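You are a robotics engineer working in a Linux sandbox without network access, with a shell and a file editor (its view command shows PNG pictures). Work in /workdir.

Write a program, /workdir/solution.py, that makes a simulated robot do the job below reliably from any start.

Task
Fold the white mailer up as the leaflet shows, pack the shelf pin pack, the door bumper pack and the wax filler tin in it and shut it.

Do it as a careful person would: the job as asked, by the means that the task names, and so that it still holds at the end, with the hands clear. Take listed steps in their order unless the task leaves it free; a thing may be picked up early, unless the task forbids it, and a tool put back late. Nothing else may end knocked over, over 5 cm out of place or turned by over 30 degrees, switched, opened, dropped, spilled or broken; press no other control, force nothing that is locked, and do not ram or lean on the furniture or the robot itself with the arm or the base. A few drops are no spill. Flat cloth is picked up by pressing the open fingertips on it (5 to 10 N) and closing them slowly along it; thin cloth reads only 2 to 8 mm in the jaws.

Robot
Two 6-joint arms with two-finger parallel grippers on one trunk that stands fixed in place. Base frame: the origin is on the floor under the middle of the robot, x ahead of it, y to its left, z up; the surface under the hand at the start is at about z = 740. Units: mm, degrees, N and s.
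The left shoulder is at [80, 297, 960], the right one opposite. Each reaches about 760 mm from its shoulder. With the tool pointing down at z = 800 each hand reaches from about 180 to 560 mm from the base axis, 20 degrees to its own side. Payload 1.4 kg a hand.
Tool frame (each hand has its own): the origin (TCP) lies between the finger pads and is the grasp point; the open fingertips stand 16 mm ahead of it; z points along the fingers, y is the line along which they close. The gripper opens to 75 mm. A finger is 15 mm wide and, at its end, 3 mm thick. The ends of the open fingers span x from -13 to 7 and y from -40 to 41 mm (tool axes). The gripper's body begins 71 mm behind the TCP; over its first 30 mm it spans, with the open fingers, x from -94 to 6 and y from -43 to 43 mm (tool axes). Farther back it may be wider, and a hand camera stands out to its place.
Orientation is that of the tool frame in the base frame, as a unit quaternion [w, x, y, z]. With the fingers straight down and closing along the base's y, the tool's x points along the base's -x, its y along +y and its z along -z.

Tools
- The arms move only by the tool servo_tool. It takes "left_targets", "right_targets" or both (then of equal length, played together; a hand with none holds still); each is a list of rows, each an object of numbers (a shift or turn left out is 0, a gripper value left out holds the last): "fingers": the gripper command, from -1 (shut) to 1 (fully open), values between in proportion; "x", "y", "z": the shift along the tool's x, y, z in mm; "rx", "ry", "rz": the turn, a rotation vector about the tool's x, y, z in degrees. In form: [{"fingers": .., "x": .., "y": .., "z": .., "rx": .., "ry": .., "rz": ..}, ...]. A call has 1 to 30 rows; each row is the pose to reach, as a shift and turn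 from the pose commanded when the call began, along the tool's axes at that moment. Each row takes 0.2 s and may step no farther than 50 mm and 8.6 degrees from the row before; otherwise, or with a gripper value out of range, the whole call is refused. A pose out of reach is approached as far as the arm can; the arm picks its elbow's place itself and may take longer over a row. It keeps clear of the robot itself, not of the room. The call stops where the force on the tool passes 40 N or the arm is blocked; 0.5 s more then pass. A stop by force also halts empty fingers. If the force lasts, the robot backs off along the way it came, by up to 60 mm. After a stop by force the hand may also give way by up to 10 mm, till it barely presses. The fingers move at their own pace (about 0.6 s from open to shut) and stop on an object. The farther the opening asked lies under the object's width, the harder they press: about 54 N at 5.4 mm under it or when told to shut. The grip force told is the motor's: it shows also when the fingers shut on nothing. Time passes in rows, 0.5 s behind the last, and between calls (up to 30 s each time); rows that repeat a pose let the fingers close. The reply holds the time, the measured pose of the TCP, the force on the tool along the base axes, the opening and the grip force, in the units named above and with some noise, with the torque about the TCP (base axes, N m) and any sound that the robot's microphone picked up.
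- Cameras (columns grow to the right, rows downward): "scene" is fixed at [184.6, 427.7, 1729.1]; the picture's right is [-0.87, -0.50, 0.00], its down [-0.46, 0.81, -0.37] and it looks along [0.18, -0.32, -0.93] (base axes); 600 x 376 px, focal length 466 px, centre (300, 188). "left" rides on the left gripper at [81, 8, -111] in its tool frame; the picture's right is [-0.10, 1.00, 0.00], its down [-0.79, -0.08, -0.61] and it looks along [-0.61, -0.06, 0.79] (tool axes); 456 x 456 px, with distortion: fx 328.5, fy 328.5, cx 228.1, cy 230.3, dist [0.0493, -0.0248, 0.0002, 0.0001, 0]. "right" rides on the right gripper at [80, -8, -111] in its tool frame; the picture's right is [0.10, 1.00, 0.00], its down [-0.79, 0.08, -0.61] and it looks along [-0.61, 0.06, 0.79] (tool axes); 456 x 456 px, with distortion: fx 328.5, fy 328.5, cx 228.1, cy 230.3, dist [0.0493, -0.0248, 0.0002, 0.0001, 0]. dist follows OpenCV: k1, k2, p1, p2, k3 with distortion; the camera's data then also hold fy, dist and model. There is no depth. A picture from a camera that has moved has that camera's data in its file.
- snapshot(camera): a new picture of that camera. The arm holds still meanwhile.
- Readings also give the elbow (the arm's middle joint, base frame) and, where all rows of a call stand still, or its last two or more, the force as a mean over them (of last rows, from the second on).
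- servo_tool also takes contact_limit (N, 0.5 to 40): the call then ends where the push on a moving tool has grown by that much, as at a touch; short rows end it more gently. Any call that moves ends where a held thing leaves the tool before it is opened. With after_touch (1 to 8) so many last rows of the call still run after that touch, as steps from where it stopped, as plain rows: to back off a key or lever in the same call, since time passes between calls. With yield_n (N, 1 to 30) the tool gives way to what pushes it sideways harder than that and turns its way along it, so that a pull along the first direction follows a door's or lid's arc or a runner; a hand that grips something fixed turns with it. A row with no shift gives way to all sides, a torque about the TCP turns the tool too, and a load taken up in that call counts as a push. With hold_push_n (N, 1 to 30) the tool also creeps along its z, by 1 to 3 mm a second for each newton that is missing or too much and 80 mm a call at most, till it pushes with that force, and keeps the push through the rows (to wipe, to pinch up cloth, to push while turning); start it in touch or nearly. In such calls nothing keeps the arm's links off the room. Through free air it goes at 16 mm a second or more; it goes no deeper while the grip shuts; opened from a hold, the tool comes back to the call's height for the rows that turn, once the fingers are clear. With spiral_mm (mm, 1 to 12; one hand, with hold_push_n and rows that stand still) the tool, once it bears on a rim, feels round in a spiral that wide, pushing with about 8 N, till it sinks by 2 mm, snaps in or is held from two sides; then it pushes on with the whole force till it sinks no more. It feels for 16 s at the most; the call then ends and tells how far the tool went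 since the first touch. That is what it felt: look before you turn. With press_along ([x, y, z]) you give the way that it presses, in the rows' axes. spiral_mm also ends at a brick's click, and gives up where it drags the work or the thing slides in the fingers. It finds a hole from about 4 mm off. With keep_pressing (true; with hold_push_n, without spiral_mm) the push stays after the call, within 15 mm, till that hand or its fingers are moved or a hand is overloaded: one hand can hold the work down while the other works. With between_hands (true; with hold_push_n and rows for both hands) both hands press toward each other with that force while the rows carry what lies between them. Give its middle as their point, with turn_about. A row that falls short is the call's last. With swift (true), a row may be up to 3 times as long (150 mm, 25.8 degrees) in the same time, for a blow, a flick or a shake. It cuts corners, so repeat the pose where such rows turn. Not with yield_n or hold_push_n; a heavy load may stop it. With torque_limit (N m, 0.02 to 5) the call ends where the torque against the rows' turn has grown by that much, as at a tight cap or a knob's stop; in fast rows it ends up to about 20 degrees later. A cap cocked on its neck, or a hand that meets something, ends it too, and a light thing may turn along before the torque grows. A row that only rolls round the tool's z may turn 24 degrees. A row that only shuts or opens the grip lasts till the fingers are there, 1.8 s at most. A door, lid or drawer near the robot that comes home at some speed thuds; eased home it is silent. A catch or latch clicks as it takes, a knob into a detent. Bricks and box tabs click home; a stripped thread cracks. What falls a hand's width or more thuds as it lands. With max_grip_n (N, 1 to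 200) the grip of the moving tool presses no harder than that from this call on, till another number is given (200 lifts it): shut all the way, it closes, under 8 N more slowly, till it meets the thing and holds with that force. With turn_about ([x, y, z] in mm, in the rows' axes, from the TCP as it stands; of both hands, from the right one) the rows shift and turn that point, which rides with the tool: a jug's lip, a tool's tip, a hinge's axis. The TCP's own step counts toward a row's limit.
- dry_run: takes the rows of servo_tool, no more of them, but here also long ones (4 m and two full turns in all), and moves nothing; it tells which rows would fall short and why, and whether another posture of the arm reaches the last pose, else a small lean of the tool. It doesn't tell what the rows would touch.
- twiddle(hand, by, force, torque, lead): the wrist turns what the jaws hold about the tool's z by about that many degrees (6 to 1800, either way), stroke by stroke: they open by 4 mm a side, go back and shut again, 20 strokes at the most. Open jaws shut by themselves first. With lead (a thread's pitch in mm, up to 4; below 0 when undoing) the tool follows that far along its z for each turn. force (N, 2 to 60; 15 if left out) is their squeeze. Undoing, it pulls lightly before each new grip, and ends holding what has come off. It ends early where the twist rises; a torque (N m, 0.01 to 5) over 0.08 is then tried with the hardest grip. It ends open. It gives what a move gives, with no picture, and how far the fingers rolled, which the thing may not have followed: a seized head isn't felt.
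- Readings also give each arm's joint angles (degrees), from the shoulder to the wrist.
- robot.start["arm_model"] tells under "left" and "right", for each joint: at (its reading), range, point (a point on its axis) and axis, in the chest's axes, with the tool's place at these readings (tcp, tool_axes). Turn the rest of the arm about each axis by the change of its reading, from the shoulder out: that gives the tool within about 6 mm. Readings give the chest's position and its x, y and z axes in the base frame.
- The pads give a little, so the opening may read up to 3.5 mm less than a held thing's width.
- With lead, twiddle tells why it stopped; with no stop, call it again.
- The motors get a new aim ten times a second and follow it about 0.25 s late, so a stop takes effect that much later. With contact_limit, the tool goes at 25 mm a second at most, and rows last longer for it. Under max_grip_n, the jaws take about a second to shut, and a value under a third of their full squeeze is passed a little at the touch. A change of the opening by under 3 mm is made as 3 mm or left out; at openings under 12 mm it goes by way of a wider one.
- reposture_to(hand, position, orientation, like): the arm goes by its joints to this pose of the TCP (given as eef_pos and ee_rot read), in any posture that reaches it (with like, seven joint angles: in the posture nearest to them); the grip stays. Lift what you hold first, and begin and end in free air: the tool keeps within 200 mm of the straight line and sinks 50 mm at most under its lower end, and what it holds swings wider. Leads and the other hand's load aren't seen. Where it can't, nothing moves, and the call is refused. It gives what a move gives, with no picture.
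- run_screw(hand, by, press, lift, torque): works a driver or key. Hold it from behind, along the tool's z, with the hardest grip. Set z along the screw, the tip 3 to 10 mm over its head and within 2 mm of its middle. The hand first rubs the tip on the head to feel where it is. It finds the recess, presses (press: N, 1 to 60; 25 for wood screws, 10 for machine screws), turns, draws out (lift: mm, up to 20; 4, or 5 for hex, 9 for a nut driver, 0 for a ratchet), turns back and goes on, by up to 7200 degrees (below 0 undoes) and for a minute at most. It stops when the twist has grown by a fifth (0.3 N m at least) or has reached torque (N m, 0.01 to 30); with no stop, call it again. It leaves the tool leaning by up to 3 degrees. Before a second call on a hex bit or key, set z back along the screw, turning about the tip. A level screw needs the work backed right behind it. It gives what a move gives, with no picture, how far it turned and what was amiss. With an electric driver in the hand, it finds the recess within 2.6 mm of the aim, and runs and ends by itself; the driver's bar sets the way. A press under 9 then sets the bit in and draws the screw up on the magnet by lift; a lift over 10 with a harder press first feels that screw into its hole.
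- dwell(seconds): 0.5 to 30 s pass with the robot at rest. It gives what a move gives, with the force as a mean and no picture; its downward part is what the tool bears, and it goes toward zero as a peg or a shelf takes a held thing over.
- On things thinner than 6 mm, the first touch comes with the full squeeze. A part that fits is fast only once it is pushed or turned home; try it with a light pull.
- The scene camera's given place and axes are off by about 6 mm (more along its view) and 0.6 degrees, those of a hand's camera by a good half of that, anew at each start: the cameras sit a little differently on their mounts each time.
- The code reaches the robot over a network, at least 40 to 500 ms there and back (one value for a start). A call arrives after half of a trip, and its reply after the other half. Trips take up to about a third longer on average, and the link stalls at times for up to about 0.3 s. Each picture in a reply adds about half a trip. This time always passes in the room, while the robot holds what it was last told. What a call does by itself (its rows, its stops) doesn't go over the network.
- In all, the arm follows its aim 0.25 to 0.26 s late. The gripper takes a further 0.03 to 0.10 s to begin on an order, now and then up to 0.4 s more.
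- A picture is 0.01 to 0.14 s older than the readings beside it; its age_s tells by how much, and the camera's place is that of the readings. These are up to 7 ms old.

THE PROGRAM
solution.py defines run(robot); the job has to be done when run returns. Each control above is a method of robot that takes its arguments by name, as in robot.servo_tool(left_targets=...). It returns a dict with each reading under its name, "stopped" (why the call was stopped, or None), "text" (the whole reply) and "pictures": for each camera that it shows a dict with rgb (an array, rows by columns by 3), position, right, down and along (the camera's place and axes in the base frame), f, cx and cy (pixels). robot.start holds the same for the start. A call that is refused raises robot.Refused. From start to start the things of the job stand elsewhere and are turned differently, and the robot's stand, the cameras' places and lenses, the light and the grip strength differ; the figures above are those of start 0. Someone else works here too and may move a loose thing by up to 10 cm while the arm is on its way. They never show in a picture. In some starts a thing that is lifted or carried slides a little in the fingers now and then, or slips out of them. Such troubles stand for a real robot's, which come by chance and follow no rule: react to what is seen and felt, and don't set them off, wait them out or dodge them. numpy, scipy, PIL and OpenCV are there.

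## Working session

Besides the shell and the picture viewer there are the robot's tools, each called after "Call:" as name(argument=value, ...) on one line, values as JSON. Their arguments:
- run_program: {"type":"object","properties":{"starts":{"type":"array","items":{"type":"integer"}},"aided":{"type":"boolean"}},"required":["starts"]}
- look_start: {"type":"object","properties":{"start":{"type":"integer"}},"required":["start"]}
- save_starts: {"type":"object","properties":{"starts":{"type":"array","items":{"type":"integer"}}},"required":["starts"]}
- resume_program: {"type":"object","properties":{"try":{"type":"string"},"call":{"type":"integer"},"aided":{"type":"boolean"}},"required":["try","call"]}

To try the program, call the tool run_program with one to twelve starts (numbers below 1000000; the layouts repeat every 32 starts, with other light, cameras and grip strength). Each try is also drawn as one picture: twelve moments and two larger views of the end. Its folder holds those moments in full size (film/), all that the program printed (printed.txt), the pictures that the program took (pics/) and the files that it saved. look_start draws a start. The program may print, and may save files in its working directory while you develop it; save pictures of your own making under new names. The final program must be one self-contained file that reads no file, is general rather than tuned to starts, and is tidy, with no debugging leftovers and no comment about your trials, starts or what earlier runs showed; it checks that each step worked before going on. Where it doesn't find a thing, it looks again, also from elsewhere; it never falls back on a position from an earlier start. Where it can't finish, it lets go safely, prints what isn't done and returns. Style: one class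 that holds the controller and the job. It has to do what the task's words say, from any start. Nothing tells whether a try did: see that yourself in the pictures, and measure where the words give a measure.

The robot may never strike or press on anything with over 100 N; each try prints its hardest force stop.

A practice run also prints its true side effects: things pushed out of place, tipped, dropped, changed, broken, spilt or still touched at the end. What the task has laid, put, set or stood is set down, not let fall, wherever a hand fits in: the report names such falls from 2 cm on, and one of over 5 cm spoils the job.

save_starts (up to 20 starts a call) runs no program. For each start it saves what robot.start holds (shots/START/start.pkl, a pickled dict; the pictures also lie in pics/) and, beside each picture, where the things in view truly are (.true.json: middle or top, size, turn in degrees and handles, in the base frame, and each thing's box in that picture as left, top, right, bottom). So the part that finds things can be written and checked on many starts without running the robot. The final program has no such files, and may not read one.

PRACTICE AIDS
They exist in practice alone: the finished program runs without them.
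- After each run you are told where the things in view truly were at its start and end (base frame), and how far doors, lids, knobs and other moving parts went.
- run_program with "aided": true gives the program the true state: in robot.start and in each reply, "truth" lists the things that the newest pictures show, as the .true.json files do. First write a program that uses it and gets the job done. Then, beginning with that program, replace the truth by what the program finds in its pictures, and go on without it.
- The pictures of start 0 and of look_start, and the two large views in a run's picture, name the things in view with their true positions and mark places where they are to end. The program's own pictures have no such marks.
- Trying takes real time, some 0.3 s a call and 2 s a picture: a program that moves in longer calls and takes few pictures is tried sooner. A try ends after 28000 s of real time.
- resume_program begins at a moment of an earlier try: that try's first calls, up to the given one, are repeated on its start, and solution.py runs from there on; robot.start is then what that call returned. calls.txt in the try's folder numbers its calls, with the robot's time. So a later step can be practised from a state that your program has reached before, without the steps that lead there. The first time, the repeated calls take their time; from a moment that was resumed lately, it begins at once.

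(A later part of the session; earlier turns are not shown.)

```bash
cd /workdir && cat src/d_steps.py
```

```text
    # ---------------------------------------------------------------- moving the mailer

    def footprint(self, box):
        """Outlines of all panels, seen from above."""
        return [apply(self.panel(name, box=box), np.c_[outline, np.zeros(len(outline))])[:, :2].astype(np.float32)
                for name, (_, _, outline) in PANELS.items()]

    def swept(self, path):
        return [outline for box in path for outline in self.footprint(box)]

    def route(self, start, stops):
        """Poses that lead the mailer through stops (x, y, yaw), kept between the robot's bench
        and whatever stands at the back of the table."""
        path, at = [], unflat(start)
        for stop in stops:
            change = np.array(stop) - at
            change[2] = wrap(change[2] - 30) + 30
            n = int(max(abs(change[2]) / 8, norm(change[:2]) / 25)) + 1
            for x, y, yaw in at + np.outer(np.arange(1, n + 1) / n, change):
                xs = np.vstack(self.footprint(flat(0, 0, yaw)))[:, 0]
                path.append(flat(np.clip(x, 176 - xs.min(), self.far - xs.max()), y, yaw))
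            at = at + change
        return path

    def plan_turn(self):
        """A way for the blank to where the left hand can fold its front wall, as clear of the things as can be."""
        def merit(route):
            outlines = self.swept(route)
            return sum(min(room_at(place, outlines), 46) for place in self.things.values())

        x, y, yaw = unflat(self.box)
        return max((self.route(self.box, [(x, aside, yaw)] * int(aside > y + 10)
                               + [(max(410, self.near + 70), aside, np.interp(aside, [150, 300], [-5, 20]))])
                    for aside in np.arange(150, self.left - 85, 15)), key=merit)

    def pointing(self, hand, p):
        """Tool pose that points down at p and leans toward the shoulder as far as the reach calls for."""
        back = np.array([60, 300 * SIGN[hand]]) - p[:2]
        return shift(*p) @ tool(heading(back) - 70 * SIGN[hand], np.interp(norm(back), [330, 680], [0, 52]), heading(back))

    def drag(self, path):
        """Slides the flat blank along as much of a path as two pressed fingertips can do at one go."""
        path, options = [self.box] + path, {}
        spots = [(x, y) for x in (-200, -125, -60, 0, 60, 125, 200) for y in (-95, -30, 30, 95, 185, 270)
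                 if abs(x) <= (200 if abs(y) < 50 else 125 if y < 100 else 60 if y < 200 else 0)]
        for hand in SIGN:
            options[hand] = []
            for spot in spots:
                poses, balls = [], []
                for p in (apply(box, (*spot, 2)) for box in path):
                    q, room = self.reach(hand, self.pointing(hand, p))
                    if room < 15 or clearance({hand: q}) < 20 or p[0] < self.near + 15 or p[1] > self.left - 15:
                        break
                    poses.append(self.place(hand, q))
                    balls.append(spheres(hand, links(hand, q)))
                options[hand].append((np.array(spot), poses, balls))
        best = (0, 0, None)
        for a, left, left_balls in options[L]:
            for b, right, right_balls in options[R]:
                gaps = [min((norm(p[:, None] - q) - r[:, None] - s).min(), p[0, 1] - q[0, 1] - 60)
                        for (p, r), (q, s) in zip(left_balls, right_balls)]
                n = np.argmax(np.array(gaps + [0]) < 25)
                best = max(best, (n, -abs(norm(a - b) - 240) - norm(a + b - (0, 90)) / 4, {L: left[:n], R: right[:n]}),
                           key=lambda choice: choice[:2])
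        n, _, poses = best
        if n < 2:
            raise Trouble('the hands find no hold to slide the blank')
        self.travel({h: shift(z=14) @ poses[h][0] for h in SIGN}, {L: 0, R: 0}, max_grip_n=20)
        self.look(L, R)
        if norm(unflat(inv(path[0]) @ self.box)) > 8:
            return
        self.move_both({h: poses[h][:1] for h in SIGN}, step=5)
        self.play({h: [self.q[h]] * 4 for h in SIGN}, forces={h: (0, 0, -7) for h in SIGN})
        with suppress(Trouble):
            for i in range(1, n, 3):
                goals = {h: poses[h][i:i + 3] for h in SIGN}
                ways = {h: unit(apply(goals[h][-1], TIP) - apply(poses[h][i - 1], TIP)) for h in SIGN}
                self.move_both(goals, forces={h: 4.5 * ways[h] - (0, 0, 7) for h in SIGN}, step=10, wait=1)
                self.box = path[min(i + 2, n - 1)]
                self.note(f'dragged {i}/{n}/{len(path)} {unflat(self.box)}', L)
                self.note('dragged', R)
        self.play({h: [self.joints(h)] * 2 for h in SIGN}, forces={h: (0, 0, 0) for h in SIGN})
        self.move_both({h: [self.raised(self.aim(h), 100)] for h in SIGN})
        self.look(L, R, doubt=14)

    def carry(self, hands, stops):
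        """Slides the mailer through poses (x, y, yaw) by what the hands hold of it."""
        held, path, at = {h: inv(self.box) @ self.aim(h) for h in hands}, [self.box], unflat(self.box)
        for stop in stops:
            n = int(abs(stop[2] - at[2]) / 10) + 1
            path += [flat(*(at + (np.array(stop) - at) * (i + 1) / n)) for i in range(n)]
            at = np.array(stop, float)
        self.move_both({h: [shift(z=3) @ B @ held[h] for B in path] + [path[-1] @ held[h]] for h in hands},
                       forces={h: (0, 0, 0) for h in hands}, step=16, swing=4)
        self.box = path[-1]

    def hold_down(self, hand, x, y, lean):
        """Pins the mailer to the table with shut fingertips at (x, y) of the box frame."""
        def at(height):
            return self.box @ shift(x, y, height) @ tool(-90, lean)

        self.approach(hand, lambda: at(14), 0, max_grip_n=20)
        self.move(hand, at(2), step=6)
        self.press(hand, 14)

    def take(self, hand, newtons, thickness=2.4):
        """Shuts the fingers on the faces of a flap or wall."""
        if abs(self.grip(hand, newtons) - thickness) > 1.3 + thickness / 6:
            raise Trouble(f'the {hand} hand has not got hold of the card')
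        self.note('gripped', hand)

    def let_go(self, hand, gap=26, rise=45):
        self.fingers(hand, gap)
        self.move(hand, self.aim(hand) @ shift(z=-rise), force=(0, 0, 0))

    # ---------------------------------------------------------------- folding

    def pinch_up(self, hand, name, width, tilt, along=0, lean=0):
        """Creases a flap that lies on the table or stands at a slope: one fingertip presses on
        the crease, the other takes the flap's edge, and the hand tilts about the first."""
        start = self.angle[name]
        span = width * cos(start) + 2
        wide = min(74, span + (7 if start < 10 else 16))
        level, share = (-np.degrees(3 / wide), 0.25) if start < 10 else (2, 0)

        def at(t, gap, height=0.0):
            return self.across(self.hinge(name), -3, 0.5 + height, t, along, lean, gap / 2)

        self.approach(hand, lambda: at(level, wide, 16 + width * sin(start)), wide, flap=name, max_grip_n=16)
        self.move(hand, at(level, wide, 8), step=12)
        self.settle(hand)
        self.move(hand, at(level, wide), step=4)
        self.contact[hand] = apply(inv(at(level, wide)) @ at(level, 2 * share * wide), TIP)
        self.press(hand, 16, 5)
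        if start < 10:
            self.move(hand, at(level, span - 2), gap=width - 4.5, wait=4)
        self.move(hand, at(level, span - 2), gap=0, wait=4, max_grip_n=11)
        self.note('pinched', hand)
        span = max(self.opening(hand) + 2, span - 8)
        self.contact[hand] = apply(inv(at(level, span)) @ at(level, 0), TIP)
        self.move(hand, [at(t, span) for t in np.linspace(level, tilt, 9)[1:]], swing=4)
        self.note('tilted', hand)
        self.dwell(3)
        free = min(74, width + 12)
        self.move(hand, at(tilt, free), gap=75, force=(0, 0, -4), wait=1)
        self.move(hand, [at(tilt, free, 8), at(tilt / 2, free, 14), at(0, free, 18)], force=(0, 0, 0))
        self.move(hand, at(0, free, 60))
        self.bent(name, 0.6 * (start + tilt) - 7)
        self.measure(hand, name)

    def crease(self, hand, name, width, along, lean, least):
        """Pinches a flap up till it stays at some angle."""
        for _ in range(5):
            if self.angle[name] >= least:
                return
            self.pinch_up(hand, name, width, 66 if self.angle[name] >= 10 else 46 if least > 20 else 52, along, lean)
        raise Trouble(f'the {name} flap takes no crease')

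    def take_flap(self, hand, name, depth, along, leans):
        """Takes a raised flap by its faces. Tells the hand's pose in the flap's frame, after the
        mailer's place and the flap's angle have been taken from it."""
        def at(more, lean, out=0.0):
            a = self.angle[name] + more
            return self.across(self.hinge(name), (depth + out) * cos(a), (depth + out) * sin(a), a - 90, along, lean)

        way = self.choose(hand, list(product((2, 8, 14, 20), leans)), lambda *way: [at(*way, 36), at(*way)])
        self.move(hand, at(*way, 36), gap=40)
        self.move(hand, at(*way), step=8)
        self.take(hand, 35)
        T = inv(self.hinge(name)) @ self.actual(hand)
        x, _, z = apply(T, TIP)
        self.angle[name] = heading([-T[0, 2], -T[2, 2]])
        self.box = shift(*(x - z * cos(self.angle[name]) / sin(self.angle[name])) * self.hinge(name)[:3, 0]) @ self.box
        return inv(self.panel(name)) @ self.actual(hand)

    def stand_up(self, hand, name, width, along, leans, least, most):
        """Folds a flap so far over that it springs back to upright."""
        self.crease(hand, name, width, along, leans[0], 34)
        top = 156
        for _ in range(4):
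            if least <= self.angle[name] <= most:
                return
            start = self.angle[name]
            held = self.take_flap(hand, name, width - 30, along, leans)
            H = self.hinge(name)
            top = top if start < least else most - 22
            self.move(hand, [H @ ry(-a) @ held for a in np.linspace(self.angle[name], top, 20)], force=(0, 0, -4), wait=1)
            self.note('over', hand)
            self.dwell(8)
            self.move(hand, [H @ ry(-a) @ held for a in np.linspace(top, 92, 12)[1:]], force=(0, 0, 0))
            self.let_go(hand)
            self.bent(name, 88, 8)
            if name == 'front':
                for side in SIGN:
                    self.bent(side + ' front ear', -20, 8)
            self.measure(hand, name)
            top = 162
        raise Trouble(f'the {name} flap does not stay upright')

    def twist_in(self, hand, name):
        """Takes an ear of the upright front wall from above and rolls it about its crease."""
        def at(a, rise=0.0):
            H = self.hinge(name)
            up = np.sign(H[2, 1])
            return H @ ry(-a) @ shift(34, up * (38 + rise)) @ rx(-90 * up) @ tool(180)

        self.approach(hand, lambda: at(self.angle[name], 45), 36, 93, name)
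        self.move(hand, at(self.angle[name]), step=12)
        self.take(hand, 30)
        self.move(hand, [at(a) for a in np.linspace(self.angle[name], 154, 24)[1:]], swing=8, wait=1)
        self.note('over', hand)
        self.dwell(8)
        self.move(hand, [at(a) for a in np.linspace(154, 92, 10)[1:]], swing=8)
        self.let_go(hand, 22)
        self.bent(name, 88, 8)
        self.measure(hand, name)

    def fin(self, hand, a, slant, back=0.0):
        """Tool pose that holds the back ear on the hand's side while the back wall stands at `a`."""
        aside = SIGN[hand] * (90 + 26 * cos(self.angle[hand + ' back ear']))
        return self.hinge('back') @ ry(-a) @ shift(30, aside, 26) @ ry(90 - slant) @ tool(180) @ shift(z=-back)

    def raise_back(self, hand):
        """Turns the back wall upright by the ear on the hand's side and keeps it there, pressed
        to the table. It takes two grips, as the wrist cannot follow a whole right angle."""
        def at(*where):
            return self.fin(hand, *where)

        for _ in range(4):
            start = self.angle['back']
            slant, = self.choose(hand, [(k,) for k in range(44, 92, 2)],
                                 lambda k: [at(start, k), self.raised(at(start, k, 36), 75)], room=4)
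            top = min(92, 144 - slant)
            self.approach(hand, lambda: at(start, slant, 36), 30, height=75)
            self.move(hand, at(start, slant), step=8)
            self.take(hand, 50)
            self.contact[hand] = apply(inv(self.aim(hand)) @ self.hinge('back'), [0, 90 * SIGN[hand], 0])
            self.move(hand, [at(a, slant) for a in np.linspace(start, top, 16)[1:]], force=(0, 0, -1), wait=1)
            self.note(f'raised {slant}', hand)
            if top == 92:
                return self.bent('back', 88, 4)
            self.dwell(5)
            self.bent('back', 0.6 * top - 6, 8)
            self.move(hand, [at(a, slant) for a in np.linspace(top, self.angle['back'], 7)[1:]], force=(0, 0, 0))
            self.let_go(hand, rise=36)
            self.measure(hand, 'back')
        raise Trouble('the back wall does not come up')

    def lift_side(self, hand):
        """Takes the creased inner wall by its faces and swings the whole side upright."""
        def at(a, most, lean, reach=36.0):
            slope = min(a + max(self.angle[hand + ' inner'] + 3, 34), most)
            x, z = 71.8 * cos(a) + reach * cos(slope), 71.8 * sin(a) + reach * sin(slope)
            return self.across(self.hinge(hand + ' outer'), x, z, slope - 90, 0, lean)

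        way = self.choose(hand, list(product((104, 96, 89, 82), (24, 18, 30))),
                          lambda *way: [at(0, *way, 90), at(0, *way), at(85, *way)], over=18)
        self.approach(hand, lambda: at(0, *way, 90), 28, flap=hand + ' inner')
        self.move(hand, at(0, *way), step=10)
        self.take(hand, 30)
        self.move(hand, [at(a, *way) for a in range(5, 86, 5)], step=12)
        self.note(f'lifted {way}', hand)
        self.dwell(4)
        self.move(hand, [at(a, *way) for a in range(75, 44, -10)], step=14)
        self.fingers(hand, 50)
        self.move(hand, at(45, *way, 85))
        self.bent(hand + ' outer', 42, 6)
        self.bent(hand + ' top', 2)
        self.doubt[hand + ' top'], self.doubt[hand + ' inner'] = 2, 6

    def roll_side(self, hand):
        """One finger pushes the inner wall over the top while the other drops outside the outer
        wall; the palm then presses the tabs home as the jaws close on both walls."""
        self.look(hand)
        H, rest = self.hinge(hand + ' outer'), self.angle[hand + ' outer']
        bend = self.angle[hand + ' inner'] + self.angle[hand + ' top'] + 1

        def at(outer, bent, tilt, gap, lean, along, off=2.0):
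            frame = ry(-outer) @ shift(65) @ ry(-bent / 4) @ shift(6.8) @ ry(-bent * 3 / 4)
            x, _, z = apply(frame, (50, 0, -off))
            return self.across(H, x, z, -tilt, along, lean, gap / 2)

        over = [(rest, bend, 45, 58, 25, 10, 22), (rest, bend, 48, 58, 28, 14), (60, bend + 3, 48, 60, 34, 20),
                (80, bend + 8, 46, 64, 40, 23), (92, 45, 42, 68, 45, 24), (93, 70, 30, 70, 47, 24), (93, 95, 16, 66, 47, 24),
                (92, 120, 6, 56, 47, 24), (91, 140, 0, 42, 47, 24), (90, 155, 0, 30, 47, 24)]
        self.move(hand, [shift(z=35) @ at(*over[0]), at(*over[0])], gap=58)
        self.move(hand, [at(*k) for k in over[1:]], gap=[k[3] for k in over[1:]], step=9, swing=4)
        self.note('rolled', hand)
        self.move(hand, self.across(H, -3.25, 16, 0, 24, 47), gap=[10], step=3, wait=2, force=(0, 0, -3), max_grip_n=50)
        self.grip(hand, 50)
        self.note('shut', hand)
        self.relax(hand)
        self.relax(hand)
        self.fingers(hand, 15)
        self.heard, self.contact[hand] = '', PALM
        T = shift(z=TABLE + 72 - apply(self.aim(hand), PALM)[2]) @ self.aim(hand)
        self.move(hand, T, wait=2)
        for newtons in (12, 20, 25, 29, 32, 35, 38, 41):
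            self.move(hand, T, gap=9.8, force=self.box[:3, :3] @ (0, newtons / 5, -newtons), wait=5)
            self.note(newtons, hand)
            if 'click' in self.heard or norm(self.reply[hand + '_force']) > 36:
                break
        self.press(hand, 8, 4)
        if 'click' not in self.heard:
            raise Trouble('no click')
        for part, angle in (('outer', 90), ('top', 80), ('inner', 100), ('front ear', 90), ('back ear', 90)):
            self.angle[f'{hand} {part}'] = angle
            self.doubt.pop(f'{hand} {part}', None)

    # ---------------------------------------------------------------- the steps

    def step_calibrate(self):
        self.calibrate()
        corners = np.vstack(self.footprint(self.box))
        self.near, self.far, self.left = corners[:, 0].min(), max(corners[:, 0].max(), 685), max(corners[:, 1].max(), 340)
        self.find(*SIZES)

    def step_clear(self):
        """Puts aside the things that lie where the blank is to go."""
        for _ in range(8):
            route = self.plan_turn()
            now, turning = self.footprint(self.box), self.swept(route)
            later = self.swept(self.route(route[-1], [(400, 200, -50), BENCH]))
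            in_way = [name for name, place in self.things.items()
                      if room_at(place, later) < 44 or room_at(place, turning) < min(44, room_at(place, now) - 4)]
            if not in_way:
                return
            self.fetch(in_way[0], now + turning + later)
        raise Trouble('there is no room to fold the blank')

    def step_turn(self):
        """Turns the blank till its front wall lies to the right, where the left hand can fold it."""
        for _ in range(8):
            route = self.plan_turn()
            if (abs(unflat(inv(self.box) @ route[-1])) < (20, 30, 10)).all():
                return self.park(R)
            self.drag(route)
        raise Trouble('the blank does not turn')

    def step_front(self):
        self.stand_up(L, 'front', 64.3, -35, (0, 6, 12, 18), 84.5, 91)

    def step_carry(self):
        self.take_flap(L, 'front', 34, -35, (0, 6, 12, 18))
        self.carry([L], [(400, 200, -50), BENCH])
        self.let_go(L)
        self.look(L, doubt=8)

    def step_front_ears(self):
        self.hold_down(R, 200, 25, 38)
        for side in (R, L):
            for _ in range(3):
                if self.angle[side + ' front ear'] < 75:
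                    self.twist_in(L, side + ' front ear')

    def step_crease_sides(self):
        self.park(R)
        for side in (R, L):
            self.crease(L, side + ' inner', 65, 33, 10, 15)

    def step_back_ears(self):
        for side in (R, L):
            self.stand_up(L, side + ' back ear', 55.9, 34, (16, 22), 78, 97)

    def step_back(self):
        self.hold_down(R, 128, -25, 42)
        self.raise_back(L)

    def step_hand_over(self):
        self.press(L, 5)
        self.approach(R, lambda: self.fin(R, 90, 44, 50), 34)
        self.move(R, self.fin(R, 90, 44), step=8)
        self.take(R, 50)
        self.contact[R] = apply(inv(self.aim(R)) @ self.hinge('back'), [0, -90, 0])
        self.carry([L, R], [(412, self.box[1, 3], -90)])
        self.let_go(L)
        H = self.hinge('back')
        self.move(R, H @ ry(4) @ inv(H) @ self.aim(R), force=(0, 0, -10), wait=3)
        self.note('held', R)

    def step_left_lift(self):
        self.lift_side(L)

    def step_left_roll(self):
        self.roll_side(L)
        self.grip(L, 30)
        self.let_go(R)

    def step_right_lift(self):
        self.lift_side(R)
        self.carry([L], [(385, 120, -90)])
        self.press(L, 10)

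    def step_right_roll(self):
        self.roll_side(R)
        self.let_go(R, 24)
```

```bash
cd /workdir && cat src/e_pack.py src/f_lid.py src/dev.py
```

```text
    # ---------------------------------------------------------------- packing

    @staticmethod
    def clasp(x, y, way, lean, tilt=0):
        """Tool pose that holds a thing on the table at (x, y) and leans to the heading `way`."""
        return flat(x, y, way) @ shift(z=5 + abs(tilt) * 0.4) @ rx(tilt) @ shift(-lean / 6) @ tool(0, lean)

    def gate(self):
        """A pose beside the box from which the right hand gets both into it and round its lid."""
        return shift(z=110) @ self.clasp(385, -150, 195, 30)

    def fits(self, T, rise=55):
        """Whether the right hand gets from the gate down to a pose without touching the mailer."""
        (low, room), (high, more) = self.reach(R, T), self.reach(R, shift(z=rise) @ T)
        return (min(room, more) > 3 and headroom(T) > 18 and clearance({**self.q, R: low}) > 8
                and not self.touches(R, [low, *np.linspace(high, self.reach(R, self.gate())[0], 8)], 8))

    def clasps(self, name):
        """The (heading, lean) with which the right hand can take a thing, the easiest first."""
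        x, y, yaw = self.things[name]
        home = heading([60 - x, -300 - y])
        ways = home + np.arange(-80, 81, 20) if name == TIN else (yaw + 90, yaw - 90)
        options = [(way, lean) for way in ways for lean in range(0, 37, 6) if self.fits(self.clasp(x, y, way, lean))]
        return sorted(options, key=lambda option: abs(wrap(option[0] - home)) + abs(option[1] - 27))

    def holds(self, name):
        return abs(self.opening(R) - SIZES[name][0]) < 8

    def close_look(self, name, span=60):
        """Measures a thing's place with the hand's camera; tells whether it is about where it was."""
        before = self.things[name]
        if not self.sight(name, [self.shoot(R)], before[:2], span):
            self.move(R, self.gate(), by_joints=True)
            self.find(name)
            return False
        return norm(np.subtract(self.things[name], before)[:2]) < 15

    def pick(self, name, way, lean):
        """Takes a thing from the table to the gate; tells whether it arrived."""
        turned = self.things[name][2]
        self.travel({R: shift(z=55) @ self.clasp(*self.things[name][:2], way, lean)}, {R: 75}, height=55)
        if not self.close_look(name):
            return False
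        x, y, yaw = self.things[name]
        T = self.clasp(x, y, way + (wrap(2 * (yaw - turned)) / 2 if name != TIN else 0), lean)
        if not self.fits(T):
            return False
        self.move(R, shift(z=24) @ T, gap=SIZES[name][0] + 24)
        self.settle(R)
        self.move(R, T, step=8, wait=1)
        self.grip(R, 18)
        self.note('gripped', R)
        self.move(R, shift(z=55) @ T, step=15)
        if self.holds(name):
            self.move(R, self.gate(), by_joints=True, step=24)
        return self.holds(name)

    def put(self, name, T, height):
        """Sets the held thing down from a height; tells whether it was still held then."""
        self.move(R, shift(z=height) @ T, by_joints=True, step=24)
        self.settle(R)
        if not self.holds(name):
            return False
        self.move(R, shift(z=10) @ T, step=14)
        self.move(R, T, step=4, wait=1)
        self.note('down', R)
        held = self.holds(name)
        self.fingers(R, SIZES[name][0] + 9, 3)
        self.move(R, shift(z=height) @ T, step=18)
        return held

    def free_spot(self, name, outlines, sliding):
        """The nearest place right of the mailer where a thing is out of the way and in easy reach."""
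        start = np.array(self.things[name][:2])
        others = [other[:2] for key, other in self.things.items() if key != name]

        def merit(p):
            room = [norm(p - np.array(other)) - 35 for other in others]
            room += [norm(np.linspace(start, p, 12) - other).min() - 10 for other in others if sliding]
            return min(*room, room_at(p, outlines), 55) - norm(p - start) / 100

        spots = [(x, y) for x in np.arange(max(self.near + 35, 260), 570, 10.0) for y in (-125.0, -90.0)[:1 + sliding]]
        return max([p for p in spots if norm(p - np.array([60, -300])) < 485], key=merit)

    def fetch(self, name, outlines):
        """Brings a thing to a spot clear of some outlines, turned for an easy grip; draws it nearer
        with a fingertip if no grip reaches it."""
        options = self.clasps(name)
        spot = self.free_spot(name, outlines, not options)
        self.note(f'fetch {name} to {spot} by {options[:1]}')
        if options:
            way, lean = options[0]
            if self.pick(name, way, lean):
                self.put(name, self.clasp(*spot, heading([60 - spot[0], -300 - spot[1]]), lean), 55)
        else:
            start = np.array(self.things[name][:2])
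            way, home = spot - start, heading((60, -300) - start)
            touch = shift(*start + 8 * way / norm(way), TABLE + SIZES[name][2])
            poses = (touch @ tool(home + aside + roll, lean, home + aside)
                     for lean in (20, 32, 44, 52, 58, 63) for aside in (0, 20, 40) for roll in (0, 85, -85))
            T = next((T for T in poses if all(self.fits(shift(*way * k / 5) @ T, 16) for k in range(6))), None)
            if T is None:
                raise Trouble(f'the {name} lies out of reach')
            self.travel({R: shift(z=16) @ T}, {R: 0}, height=SIZES[name][2] + 16, max_grip_n=20)
            if self.close_look(name) and norm(self.things[name][:2] - start) < 10:
                self.move(R, T, step=5)
                self.press(R, 5)
                self.move(R, shift(*way) @ T, step=14, wait=1)
                self.note('drawn', R)
                self.relax(R)
                self.move(R, shift(z=40) @ self.aim(R))
        self.move(R, self.gate(), gap=75, by_joints=True, step=42, swing=8)
        self.find(name)

    def pack(self, name):
        x, y, way, (least, most), tilt = BERTHS[name]
        for _ in range(8):
            options = [option for option in self.clasps(name) if least - 6 <= option[1] <= most + 6]
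            if not options:
                self.fetch(name, self.footprint(self.box))
                continue
            grasp = min(options, key=lambda option: abs(option[1] - np.clip(option[1], least, most)))
            self.note(f'{name} {grasp}')
            if self.pick(name, *grasp):
                self.look()
                T = shift(z=3.5) @ self.clasp(*apply(self.box, (x, y, 0))[:2], unflat(self.box)[2] + way,
                                              np.clip(grasp[1], least, most), tilt)
                beside = shift(-25, -150, 95) @ T
                self.move(R, beside, by_joints=True, step=24)
                done = self.put(name, T, 95)
                seen = self.sight(name, [self.shoot(R)], apply(T, TIP)[:2], 40)
                self.move(R, beside)
                if done:
                    self.move(R, self.gate(), by_joints=True, step=42, swing=8)
                    return self.things.pop(name)
            self.move(R, self.gate(), gap=75, by_joints=True, step=42, swing=8)
            self.find(name)
        raise Trouble(f'the {name} does not get into the mailer')

    def step_pack(self):
        self.let_go(L, 24)
        self.park(L)
        self.travel({R: self.gate()}, {R: 75})
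        self.look(R)
        self.find(*self.things)
        for name in list(SIZES):
            self.pack(name)
            self.report()
    # ---------------------------------------------------------------- shutting

    def slide(self, hand, x, y):
        """Slides the box by the side wall on the hand's side."""
        def at(rise=0.0):
            return self.across(self.hinge(hand + ' outer'), -3.4, 44 + rise, 0, -14, 26)

        self.approach(hand, lambda: at(40), 36)
        self.move(hand, at(), step=10)
        self.take(hand, 40, 8.6)
        self.carry([hand], [(x, y, -90)])
        self.let_go(hand, 30, 40)

    def pin(self, hand):
        """Holds the box down with shut fingers laid on the front end of a side wall."""
        def at(rise=0.0):
            side = 90 + 105 * SIGN[hand]
            return self.box @ shift(-80 * SIGN[hand], -34, 69 + rise) @ tool(side + 80 * SIGN[hand], 58, side)

        self.approach(hand, lambda: at(14), 0, max_grip_n=20)
        self.move(hand, at(10))
        self.settle(hand)
        self.move(hand, at(), step=5)
        self.press(hand, 9)
        self.note('pinned', hand)

    def fold_wing(self, hand):
        name = hand + ' wing'

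        def at(a, back=0.0):
            H = self.hinge(name)
            up = np.sign(H[2, 1])
            return H @ ry(-a) @ shift(36, up * 82) @ rx(-90 * up) @ tool(0, 38) @ shift(z=-back)

        self.approach(hand, lambda: at(self.angle[name], 45), 40, 185, name)
        self.move(hand, at(self.angle[name]), step=10)
        self.take(hand, 35)
        self.move(hand, [at(a) for a in np.linspace(self.angle[name], 153, 24)[1:]], swing=7, wait=1)
        self.note('over', hand)
        self.dwell(8)
        self.move(hand, [at(a) for a in np.linspace(153, 92, 10)[1:]], swing=7)
        self.let_go(hand, 24)
        self.bent(name, 89, 6)
        self.look(hand)

    def step_wings(self):
        self.bent('lid', 0, 3)
        for hand, other in ((R, L), (L, R)):
            self.slide(hand, 385, 35 * SIGN[hand])
            self.move(hand, shift(0, 60 * SIGN[hand], 20) @ self.aim(hand))
            self.look(hand, doubt=8)
            self.pin(other)
            for _ in range(2):
                if self.angle[hand + ' wing'] < 84:
                    self.fold_wing(hand)
            if hand == R:
                self.park(R, L)

    def step_tuck(self):
        def at(lid, a, back=0.0, along=0):
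            H = self.hinge('tuck', {**self.angle, 'lid': lid})
            return self.across(H, (38 + back) * cos(a), (38 + back) * sin(a), a - 90, along, 40)

        self.approach(L, lambda: at(self.angle['lid'], self.angle['tuck'], 14, -100), 50, height=215)
        lid, start = self.angle['lid'], self.angle['tuck']
        self.move(L, at(lid, start), step=14)
        self.take(L, 35)
        self.move(L, [at(*stage) for stage in np.linspace((lid, start), (-14, 90), 16)[1:]], wait=1)
        self.note('over', L)
        self.dwell(7)
        self.move(L, [at(*stage) for stage in np.linspace((-14, 90), (3, 47), 7)[1:]])
        self.fingers(L, 30)
        self.move(L, at(3, 47, 28))
        self.bent('lid', 0, 4)
        self.bent('tuck', 46, 8)
        self.look(L, R)

    def jaws(self, lid, bend, depth, slack=0.0, reach=34):
        """Tool pose and opening with one fingertip on the tuck and the other behind the lid,
        `depth` under their crease."""
        near, far = apply(ry(-bend), (reach, 0, -1.5))[::2], np.array([-depth, -1.5 - slack])
        H = self.hinge('tuck', {**self.angle, 'lid': lid})
        return self.across(H, *near, heading(far - near), 0, 32, norm(far - near) / 2), norm(far - near)

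    def step_lid(self):
        def follow(down, *stages):
            poses, gaps = zip(*(self.jaws(*stage) for stage in stages))
            self.move(L, list(poses), gap=list(gaps), force=(0, 0, -down), step=5, swing=3, wait=1)
            self.note(f'{stages[-1]}', L)

        lid, bend = self.angle['lid'], self.angle['tuck']
        first = (lid, bend, -34 * cos(bend), 12)
        T, gap = self.jaws(*first)
        self.move(L, [shift(-20, 0, 25) @ self.aim(L), shift(-50, 0, 40) @ T, shift(-20, 0, 32) @ T, shift(z=14) @ T], gap=gap, max_grip_n=40)
        self.settle(L)
        follow(0, first, (14, bend + 8, -34 * cos(bend + 8), 11))
        follow(2, (18, 72, -10, 10), (18, 90, 0, 8), (18, 105, 11, 5), (18, 120, 23, 2), (18, 135, 35), (18, 140, 36))
        follow(2, (26, 132, 36), (36, 124, 36))
        self.travel({R: shift(0, -60, 30) @ self.aim(R)}, height=85)
        follow(3, (50, 118, 36), (62, 115, 36))
        follow(3, (74, 112, 36))
        T = self.aim(L)
        self.close_in({L: T}, (6, 6, 12))
        self.note('closed in', L)
        lead = self.aim(L) @ inv(T)

        def at(lid, tilt, gap):
            H = self.hinge('tuck', {**self.angle, 'lid': lid})
            return lead @ self.across(H, -36, -1.5, tilt - lid - 90, 0, 32, -gap / 2)

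        self.move(L, [at(75, 25, 48), at(76, 10, 58)], gap=[48, 58], step=4, swing=3, wait=1)
        self.note('released', L)
        self.move(L, [at(82, 0, 58), at(90, 0, 58)], step=4, swing=3, wait=1)
        self.note('down', L)
        self.heard = ''
        for newtons in (7, 12, 20):
            self.press(L, newtons, 6)
            self.note(newtons, L)
            if self.heard:
                break
        self.move(L, shift(z=70) @ self.aim(L), force=(0, 0, 0), step=8)
        self.dwell(3)
        self.bent('lid', 90, 5)
        self.bent('tuck', 88, 2)
        self.look(L, R)
        self.park(L, R)
        self.look()

    STEPS = ['calibrate', 'clear', 'turn', 'front', 'carry', 'front_ears', 'crease_sides', 'back_ears', 'back', 'hand_over', 'left_lift', 'left_roll', 'right_lift', 'right_roll', 'pack', 'wings', 'tuck', 'lid']


import sys, pickle, traceback, builtins, time
np.set_printoptions(precision=1,suppress=True,linewidth=200)
LOG=open('log.txt','w')
def print(*a): LOG.write(' '.join(map(str,a))+'\n'); LOG.flush()
REC=open('rec.pkl','wb')
def tname(n):
    n=n[13:].replace(' wall top',' top').replace(' wall','').replace('lid wing','wing').replace(' flap','')
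    return n
def short(n): return ''.join(w[0] for w in n.split()) if ' ' in n else n
class Proxy:
    def __init__(s,r,n): s.r=r; s.n=n; s.start=r.start; s.Refused=r.Refused; s.truth={}; s.age={}; s.B=None; s.eat(r.start)
    def eat(s,r):
        for t in r.get('truth',[]):
            if 'now' in t and t['name'].startswith('white mailer '): s.truth[tname(t['name'])]=t['now']; s.age[tname(t['name'])]=s.n
            if t['name']=='white mailer': s.B=(*t['centre'][:2],t['yaw'],t['tilt'])
            if not t['name'].startswith('white'): s.truth[t['name']]=t
    def __getattr__(s,name):
        def call(**k):
            r=getattr(s.r,name)(**k); s.n+=1; s.eat(r)
            if r.get('stopped') or r.get('heard'): print(f'  [{s.n}] !!',(r.get('stopped') or '')[:70],r.get('heard',''))
            return r
        return call
class Dev(Job):
    seen={}; bias=None
    def note(s,tag,hand=None):
        p=s.robot; ch={k:v for k,v in p.truth.items() if k in PANELS and abs(v-s.seen.get(k,0))>(0.5 if k in('back','front') else 1.4)}; s.seen.update(ch); o=''
        if p.B and norm(np.subtract(p.B,s.seen.get('B',0)))>1.9: s.seen['B']=p.B; o=f' B{tuple(round(v) for v in p.B)}'.replace(', ',',')
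        if hand:
            Bi=inv(s.box); t=apply(Bi@s.actual(hand),TIP); e=t-apply(Bi@s.aim(hand),TIP); I=lambda v:'['+' '.join(map(str,v.round().astype(int)))+']'
            o=f'{hand[0]} {I(t)} e{I(e)} F{I(Bi[:3,:3]@s.reply[hand+"_force"])} g{s.opening(hand)}/{s.reply[hand+"_grip_force"]:.0f}'+o
        print(f'[{p.n}] {tag}',o,*[f'{short(k)}:{v:.0f}' for k,v in ch.items()])
    def report(s):
        if s.robot.B: print('   items',*[f"{k[:4]} {apply(inv(flat(*s.robot.B[:3])),t['centre']).round()} {wrap(t['yaw']-s.robot.B[2]):.0f} t{t['tilt']}" for k,t in s.robot.truth.items() if k in SIZES])
    def keepit(s,**k): pickle.dump(k,REC); REC.flush()
    def develop(s,cam,p):
        shot=Job.develop(s,cam,p); r=s.robot; shot.id=(r.n,cam)
        s.keepit(kind='shot',id=shot.id,cam=cam,p={**p,'rgb':cv2.imencode('.jpg',np.asarray(p['rgb']),[1,97,0x7,0x111111])[1]},reply={k:v for k,v in s.reply.items() if k not in('pictures','truth','text')},
            sent=dict(s.sent),truth=dict(r.truth),B=r.B,box=s.box,angle=dict(s.angle),bracket=s.bracket,error=s.error)
        return shot
    def study(s,shots,doubt):
        p=s.robot; before=dict(s.doubt); fresh={k:v for k,v in p.truth.items() if k in PANELS and p.age.get(k,-9)>=p.n-len(shots)}; box0=s.box
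        who=[f.name for f in traceback.extract_stack()[::-1] if f.name not in('study','look','measure','approach')][0]
        s.keepit(kind='study',ids=[x.id for x in shots],box=s.box,angle=dict(s.angle),doubt=before,arg=doubt,truth=fresh,B=p.B,error=s.error,bias=s.bias,who=who)
        t0=time.process_time(); o=''
        try: Job.study(s,shots,doubt); f=s.found; o+=f'{f.met.mean():.2f}'
        except Trouble:
            if not (FIX and p.B): raise
            o+='LOST'
        if p.B:
            e=unflat(s.box)-p.B[:3]-(0 if s.bias is None else s.bias); e[2]=wrap(e[2]); o+=f' e{e}' if abs(e).max()>2 else ''
            if FIX and s.bias is not None and (abs(e)>(6,6,2.5)).any(): s.box=flat(*(p.B[:3]+s.bias)); o+=' FIXBOX'
        for k in PANELS:
            d=s.angle[k]-fresh.get(k,s.angle[k])
            if before.get(k,0)>4 or abs(d)>3: o+=f' {short(k)}={s.angle[k]:.0f}({d:+.0f}~{s.doubt.get(k,0):.0f})'+'?'*(k not in fresh)
            if FIX and k in before and abs(d)>5 and not (s.doubt[k]>4 and who in('pinch_up','stand_up','twist_in','raise_back')): s.angle[k]=fresh[k]; o+='FIX'
        s.note(f'look {who} {o}'+(f' {time.process_time()-t0:.0f}s' if time.process_time()-t0>3 else ''))
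    def sight(s,name,shots,middle=(480,-40),span=360):
        p=s.robot; s.keepit(kind='sight',name=name,ids=[x.id for x in shots],middle=middle,span=span,box=s.box,angle=dict(s.angle),truth=p.truth.get(name),error=s.error,bias=s.bias)
        ok=Job.sight(s,name,shots,middle,span); t=p.truth.get(name); o=''
        if ok and t:
            b=np.zeros(3) if s.bias is None else s.bias; tr=np.array([*t['centre'][:2],t.get('yaw',0)])+b; e=s.things[name]-tr; e[2]=wrap(2*e[2])/2*(name!=TIN); o=f'e{e.round()}'
            if FIX and abs(e).max()>20: s.things[name]=tuple(tr); o+=' FIX'
        print(f'[{p.n}] sight {name[:4]}',np.round(s.things[name]) if ok else 'NONE',o); return ok
    def calibrate(s):
        Job.calibrate(s)
        if s.robot.B: s.bias=unflat(s.box)-s.robot.B[:3]; s.bias[2]=0
        print('  bias',s.bias,'L',s.error[L][6:12],'R',s.error[R][6:12])
def run(robot):
    st=pickle.loads(STATE) if STATE else None
    p=Proxy(robot,st['n'] if st else 0); j=Dev(p); states={}
    if st: j.__dict__.update(st['job']); p.truth={**st['truth'],**p.truth}; p.B=p.B or st['B']; Dev.seen=dict(st['truth'])
    def keep(name):
        states[name]=pickle.dumps(dict(n=p.n,job={k:v for k,v in j.__dict__.items() if k not in('robot','reply','found')},truth=p.truth,B=p.B)); pickle.dump(states,open('states.pkl','wb'))
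    steps=Job.STEPS[Job.STEPS.index(FIRST):]
    try:
        for name in steps:
            keep(name); print(f'== {name} [{p.n}] t={j.reply["time_s"]:.0f}')
            if name==UNTIL: break
            getattr(j,'step_'+name)()
        else: keep('end'); print(f'== end [{p.n}] t={j.reply["time_s"]:.0f}')
    except Exception:
        print('  File '+' < '.join(f'{f.name}:{f.lineno}' for f in traceback.extract_tb(sys.exc_info()[2])[::-1])+'\n'+repr(sys.exc_info()[1]))
        for c in ('scene',L,R): j.shoot(c)
        j.note('last',L); j.note('last',R)
    return j
```

```bash
cd /workdir && cat mk.py sim.py rp.py off.py last.sh
```

```text
# mk.py [first [until [try [statename]]]] [-v]: build dev solution.py ; -v = no fixing by truth
import sys,glob,pickle,os
a=[x for x in sys.argv[1:] if x[:1]!='-']+['']*4
src=''.join(open(f).read() for f in sorted(glob.glob('src/[a-f]_*.py')))
st=None
if a[2]:
    d=glob.glob(f'runs/{a[2]}*')[0]; st=pickle.load(open(d+'/states.pkl','rb'))[a[3] or a[0]]; print('resume',os.path.basename(d),'call',pickle.loads(st)['n'])
open('solution.py','w').write(src+f'\nSTATE={st!r}\nFIRST={a[0]!r} or Job.STEPS[0]\nUNTIL={a[1]!r}\nFIX={"-v" not in sys.argv}\n'+open('src/dev.py').read()+''.join(open(f'ex/{x[2:]}.py').read() for x in sys.argv if x[:2]=='-x'))
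# kinematic dry run of solution.py: reach, arm/bench clearance, hand body vs table and panels.  sim.py [layouts...]
import sys,pickle,numpy as np,cv2,json,glob
src=open('solution.py').read().replace("LOG=open('log.txt','w')","LOG=open('/tmp/simlog%d.txt','w')"%__import__('os').getpid()).replace("'states.pkl','wb'","'/dev/null','wb'").replace("'rec.pkl','wb'","'/dev/null','wb'")
G={}; exec(src,G); globals().update({k:v for k,v in G.items() if k not in('print','run') and k[0]!='_'})
BODY=np.array([[x,y,z] for x in(-94,-70,-44,-20,6) for y in(-43,-20,0,20,43) for z in(-71,-101)]+[[-44+32*cos(a),32*sin(a),z] for a in range(0,360,45) for z in(-125,-150,-185)],float)
CAMB=np.array([[81+x,y,-111+z] for x in(-21,21) for y in(-21,0,21) for z in(-18,12)],float)
def fingers(g): return np.array([[x,s*(g/2+t),z] for s in(1,-1) for z,xs,th in((16,(-2,6),2),(-9,(-14,6),7),(-40,(-34,-14,6),14),(-65,(-52,-22,6),20)) for x in xs for t in(0,th)],float)
def stack():
    f=sys._getframe(1); names=[]
    while f: names.append((f.f_code.co_name,f.f_lineno)); f=f.f_back
    return names
class Fake:
    Refused=KeyError
    def __init__(s,st,B,items):
        s.items=items; s.held=None; s.lastgap=0; s.pushed=False
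        s.start=dict(st); s.t=0; s.job=None; s.B0=B; s.rep={}; s.n=0; s.pics=0
    def reply(s):
        r=dict(s.start); r['time_s']=s.t; r['stopped']=None; s.n+=1; j=s.job; who=[n for n,l in stack()]
        for h,T in s.T.items():
            T=forward(h,j.q[h]); q=Rotation.from_matrix(T[:3,:3]).as_quat()
            r[h+'_eef_pos']=T[:3,3]; r[h+'_ee_rot']=[q[3],*q[:3]]; r[h+'_finger_gap']=max(j.gap[h],8.6 if {'slide','roll_side','hold_wall'}&set(who) else 60 if 'pinch_up' in who else 2.2)
        tip=apply(j.aim(R),TIP)
        if j.gap[R]>0: s.held=None
        elif s.held is None and (s.lastgap>0 or abs(tip[2]-TABLE-18)<1.5):
            for t in s.items.values():
                if norm(tip-t['centre'])<16: s.held=t; s.rel=inv(j.aim(R))@flat(*t['centre'][:2],t['yaw']); s.w=t['size'][0]-1 if s.lastgap>0 else 0
        if s.held and not s.w and not norm(j.force[R]) and s.pushed: s.held=None
        s.lastgap=j.gap[R]; s.pushed=norm(j.force[R])>0
        if s.held:
            r['right_finger_gap']=s.w; x,y,a=unflat(j.aim(R)@s.rel); s.held['centre']=[x,y,749] if s.w else [*tip[:2],749]; s.held['yaw']=a if s.w else s.held['yaw']
        if s.job.force[L][2]<-25 or s.job.force[R][2]<-25: r['heard']='click, click'
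        return r
    def worst(s,k,v,w=''):
        names=stack(); step=[n for n,l in names if n.startswith('step_')]; sub=[f'{n}:{l}' for n,l in names if n not in('worst','check','servo_tool','call','stream','play','move','move_both','travel','hook','approach')][0]
        d=s.rep.setdefault(step[0] if step else '-',{})
        if v<d.get(k,(1e9,))[0]: d[k]=(v,sub,w)
    def check(s,Q,gaps,transit):
        j=s.job; q=dict(j.q); n=len(next(iter(Q.values())))
        PF={k:inv(j.panel(k)) for k in PANELS}
        for i in range(n):
            q.update({h:Q[h][i] for h in Q}); s.worst('clear',clearance(q))
            for h in Q:
                T=j.place(h,q[h]); s.worst('room',j.reach(h,T)[1],h[0]+str(np.argmin(np.minimum(q[h]-LIMITS[:,0],LIMITS[:,1]-q[h]))))
                P=apply(T,np.r_[BODY,CAMB+[0,8*SIGN[h],0]]); s.worst('table',P[:,2].min()-TABLE)
                if transit: P=np.r_[P,apply(T,fingers(j.gap[h]))]
                for k,F in PF.items():
                    p=apply(F,P); o=np.array(PANELS[k][2],np.float32); lo,hi=o.min(0),o.max(0)
                    d=np.hypot(norm(np.maximum(np.maximum(lo-p[:,:2],p[:,:2]-hi),0)),p[:,2]); m=d.argmin()
                    if abs(F[2,2])<.99 and d[m]<12: s.worst('panel',np.hypot(min(0,cv2.pointPolygonTest(o,tuple(map(float,p[m,:2])),True)),p[m,2])-1.5,f'{h[0]} {k} '+('body' if m<len(BODY) else 'cam' if m<len(BODY)+len(CAMB) else 'finger'))
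    def servo_tool(s,**k):
        for h in s.T:
            T0=s.T[h]
            for w in k.get(h+'_targets',[]):
                T=T0@shift(w['x'],w['y'],w['z'])@turn([w['rx'],w['ry'],w['rz']]); D=inv(s.T[h])@T
                assert norm(D[:3,3])<50 and norm(turn_of(D))<8.6,(s.n,D)
                s.T[h]=T
        s.t+=.8+.2*len(k.get('left_targets',k.get('right_targets'))); return s.reply()
    def dwell(s,seconds): s.t+=seconds; return s.reply()
play=Job.play
def hook(j,Q,gaps=None,forces=None,**k):
    f.check(Q,gaps,sys._getframe(1).f_locals.get('by_joints')); play(j,Q,gaps,forces,**k)
Job.play=hook; init=Job.__init__
def init2(j,r): init(j,r); f.T=dict(j.sent); f.job=j
Job.__init__=init2
def shoot(j,c): f.pics+=1; return SimpleNamespace(camera=c)
def study(j,shots,doubt):
    for k in j.doubt: j.doubt[k]=2
def sight(j,name,*a,**k): t=f.items[name]; j.things[name]=(*t['centre'][:2],t['yaw']); return True
def calibrate(j):
    j.park(L,R); j.box=flat(*f.B0)
    for h in SIGN: n=len(j.survey(h)); j.park(h); f.worst('views',n)
Dev.shoot,Dev.study,Dev.sight,Dev.calibrate=shoot,study,sight,calibrate
LIM={'room':4,'clear':6,'table':10,'panel':5,'views':6}
for N in map(int,sys.argv[1:] or [18]):
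    th={t['name']:t for g in glob.glob(f'shots/{N}/pics/*.true.json') for t in json.load(open(g))['things']}
    if N==29: th[TIN]=dict(centre=[360,-20,749],yaw=0,size=[48,48,18])
    f=Fake(pickle.load(open(f'shots/{N}/start.pkl','rb')),[*th['white mailer']['centre'][:2],th['white mailer']['yaw']],{k:t for k,t in th.items() if k in SIZES})
    at=G['LOG'].tell(); G['run'](f); t=open('/tmp/simlog%d.txt'%__import__('os').getpid()).read()[at:]
    print(f'#{N}',t[t.find('  File'):].split('\n[')[0][-400:] if '  File' in t else 'ok','calls',f.n,'pics',f.pics,'time',round(f.t),'fetch',[w[:4] for w in re.findall(r'fetch (\S+)',t)])
    for st,d in f.rep.items():
        o=[f'{k} {v[0]:.0f} ({v[1]} {v[2]});' for k,v in d.items() if v[0]<LIM[k]]
        if o: print(f'   {st[5:]:12}',*o)
# replay recorded looks:  rp.py dir... [-dCALL,CALL draws]
from off import *
def short(n): return ''.join(w[0] for w in n.split()) if ' ' in n else n
def load(d):
    j=start(0)[0]; rec=records(d); return j,{r['id']:r for r in rec if r['kind']=='shot'},[r for r in rec if r['kind']=='study'],[r for r in rec if r['kind']=='sight']
def setup(j,S,r):
    j.error={k:v.copy() for k,v in r['error'].items()}; j.stand={h:j.footing(h) for h in SIGN}; j.box=r['box']; j.angle=dict(r['angle']); j.doubt=dict(r.get('doubt',{}))
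    return [reshot(j,S[i]) for i in r['ids']]
def replay(j,S,r,verbose=True):
    shots=setup(j,S,r); o=''; bad=False
    try: j.study(shots,r['arg'])
    except Trouble: o='LOST'; bad=True
    e=unflat(j.box)-r['B'][:3]-r['bias']; e[2]=wrap(e[2])
    if abs(e).max()>3.2: o+=f' e{e}'; bad=True
    for k in r['doubt']:
        d=j.angle[k]-r['truth'].get(k,np.nan)
        if abs(d)>max(3,j.doubt[k]) or (r['doubt'][k]>4 and j.doubt[k]>4 and k in r['truth']): o+=f' {short(k)}={j.angle[k]:.0f}({d:+.0f}~{j.doubt[k]:.0f})'; bad=True
    if bad and verbose: print(r['ids'][-1][0],r['who'],o)
    return shots,bad
if __name__=='__main__':
    dr=[int(c) for a in sys.argv if a[:2]=='-d' for c in a[2:].split(',')]; ims=[]
    for d in [a for a in sys.argv[1:] if a[0]!='-']:
        j,S,T,_=load(d); print('#',d)
        for r in T:
            if r['bias'] is None or (dr and r['ids'][-1][0] not in dr) or not r['doubt']: continue
            shots,bad=replay(j,S,r)
            if dr: ims+=[draw(j,s,1,f'{s.id}') for s in shots[::-1]]
    if ims: sheet(ims,4,scale=.8 if len(ims)>2 else 1)
# offline access to the sources
import glob,pickle,json,time,sys
exec(''.join(open(f).read() for f in sorted(glob.glob('/workdir/src/[a-f]_*.py'))))
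np.set_printoptions(precision=1,suppress=True,linewidth=200)
def start(n):
    st=pickle.load(open(f'/workdir/shots/{n}/start.pkl','rb'))
    th={t['name']:t for g in glob.glob(f'/workdir/shots/{n}/pics/*.true.json') for t in json.load(open(g))['things']}
    return Job(SimpleNamespace(start=st)),st,th
def draw(j,shot,S=1,text=''):
    im=np.clip(shot.rgb[...,::-1],0,255).astype(np.uint8).copy(); im[shot.free==0]=im[shot.free==0]*np.array([.8,.8,1])+np.array([0,0,0])
    cs,_=cv2.findContours(shot.free,cv2.RETR_LIST,cv2.CHAIN_APPROX_NONE); cv2.drawContours(im,cs,-1,(160,0,160),1)
    im=cv2.resize(im,None,fx=S,fy=S,interpolation=cv2.INTER_CUBIC)
    C=j.viewpoint(shot); o,P,g=visible_edges(j.frames(),shot,C)
    if len(o):
        uv=pixels(shot,C,P)[0]; off,cl,fr=steps_near(shot,uv,unit(g@C[:3,:2]),6); met=((abs(off)<2)&(cl>.1)).any(1)
        for p,m,f in zip(uv,met,fr):
            if f: cv2.circle(im,tuple((((p+.5)*S-.5)*8).round().astype(int).tolist()),10,(0,220,0) if m else (0,0,255),-1,cv2.LINE_AA,3)
    cv2.putText(im,text,(3,14),0,.5,(0,255,255),1)
    return im
def sheet(ims,cols,out='/workdir/v/a.png',scale=1):
    h=max(i.shape[0] for i in ims); w=max(i.shape[1] for i in ims); M=np.zeros((h*-(-len(ims)//cols),w*cols,3),np.uint8)
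    for k,i in enumerate(ims): M[k//cols*h:k//cols*h+i.shape[0],k%cols*w:k%cols*w+i.shape[1]]=i
    cv2.imwrite(out,cv2.resize(M,None,fx=scale,fy=scale,interpolation=cv2.INTER_AREA))
def records(d):
    f=open(f'/workdir/runs/{d}/rec.pkl','rb'); out=[]
    while True:
        try: out.append(pickle.load(f))
        except EOFError: return out
def reshot(j,r):
    j.reply=r['reply']; j.sent=r['sent']; j.bracket=r['bracket']; s=j.develop(r['cam'],{**r['p'],'rgb':cv2.imdecode(r['p']['rgb'],1)}); s.r=r; s.id=r['id']; return s
#!/bin/bash
# usage: last.sh [cols] [scale] [glob]
cd /workdir; d=$(ls -d runs/* | sort | tail -1); echo $d; cut -c1-260 $d/log.txt
rm -f v/a.png; f=$(ls $d/pics/${3:-*}.png | grep -v '/000_'); [ -n "$f" ] && python3 montage.py v/a.png ${1:-5} ${2:-0.7} $f
```

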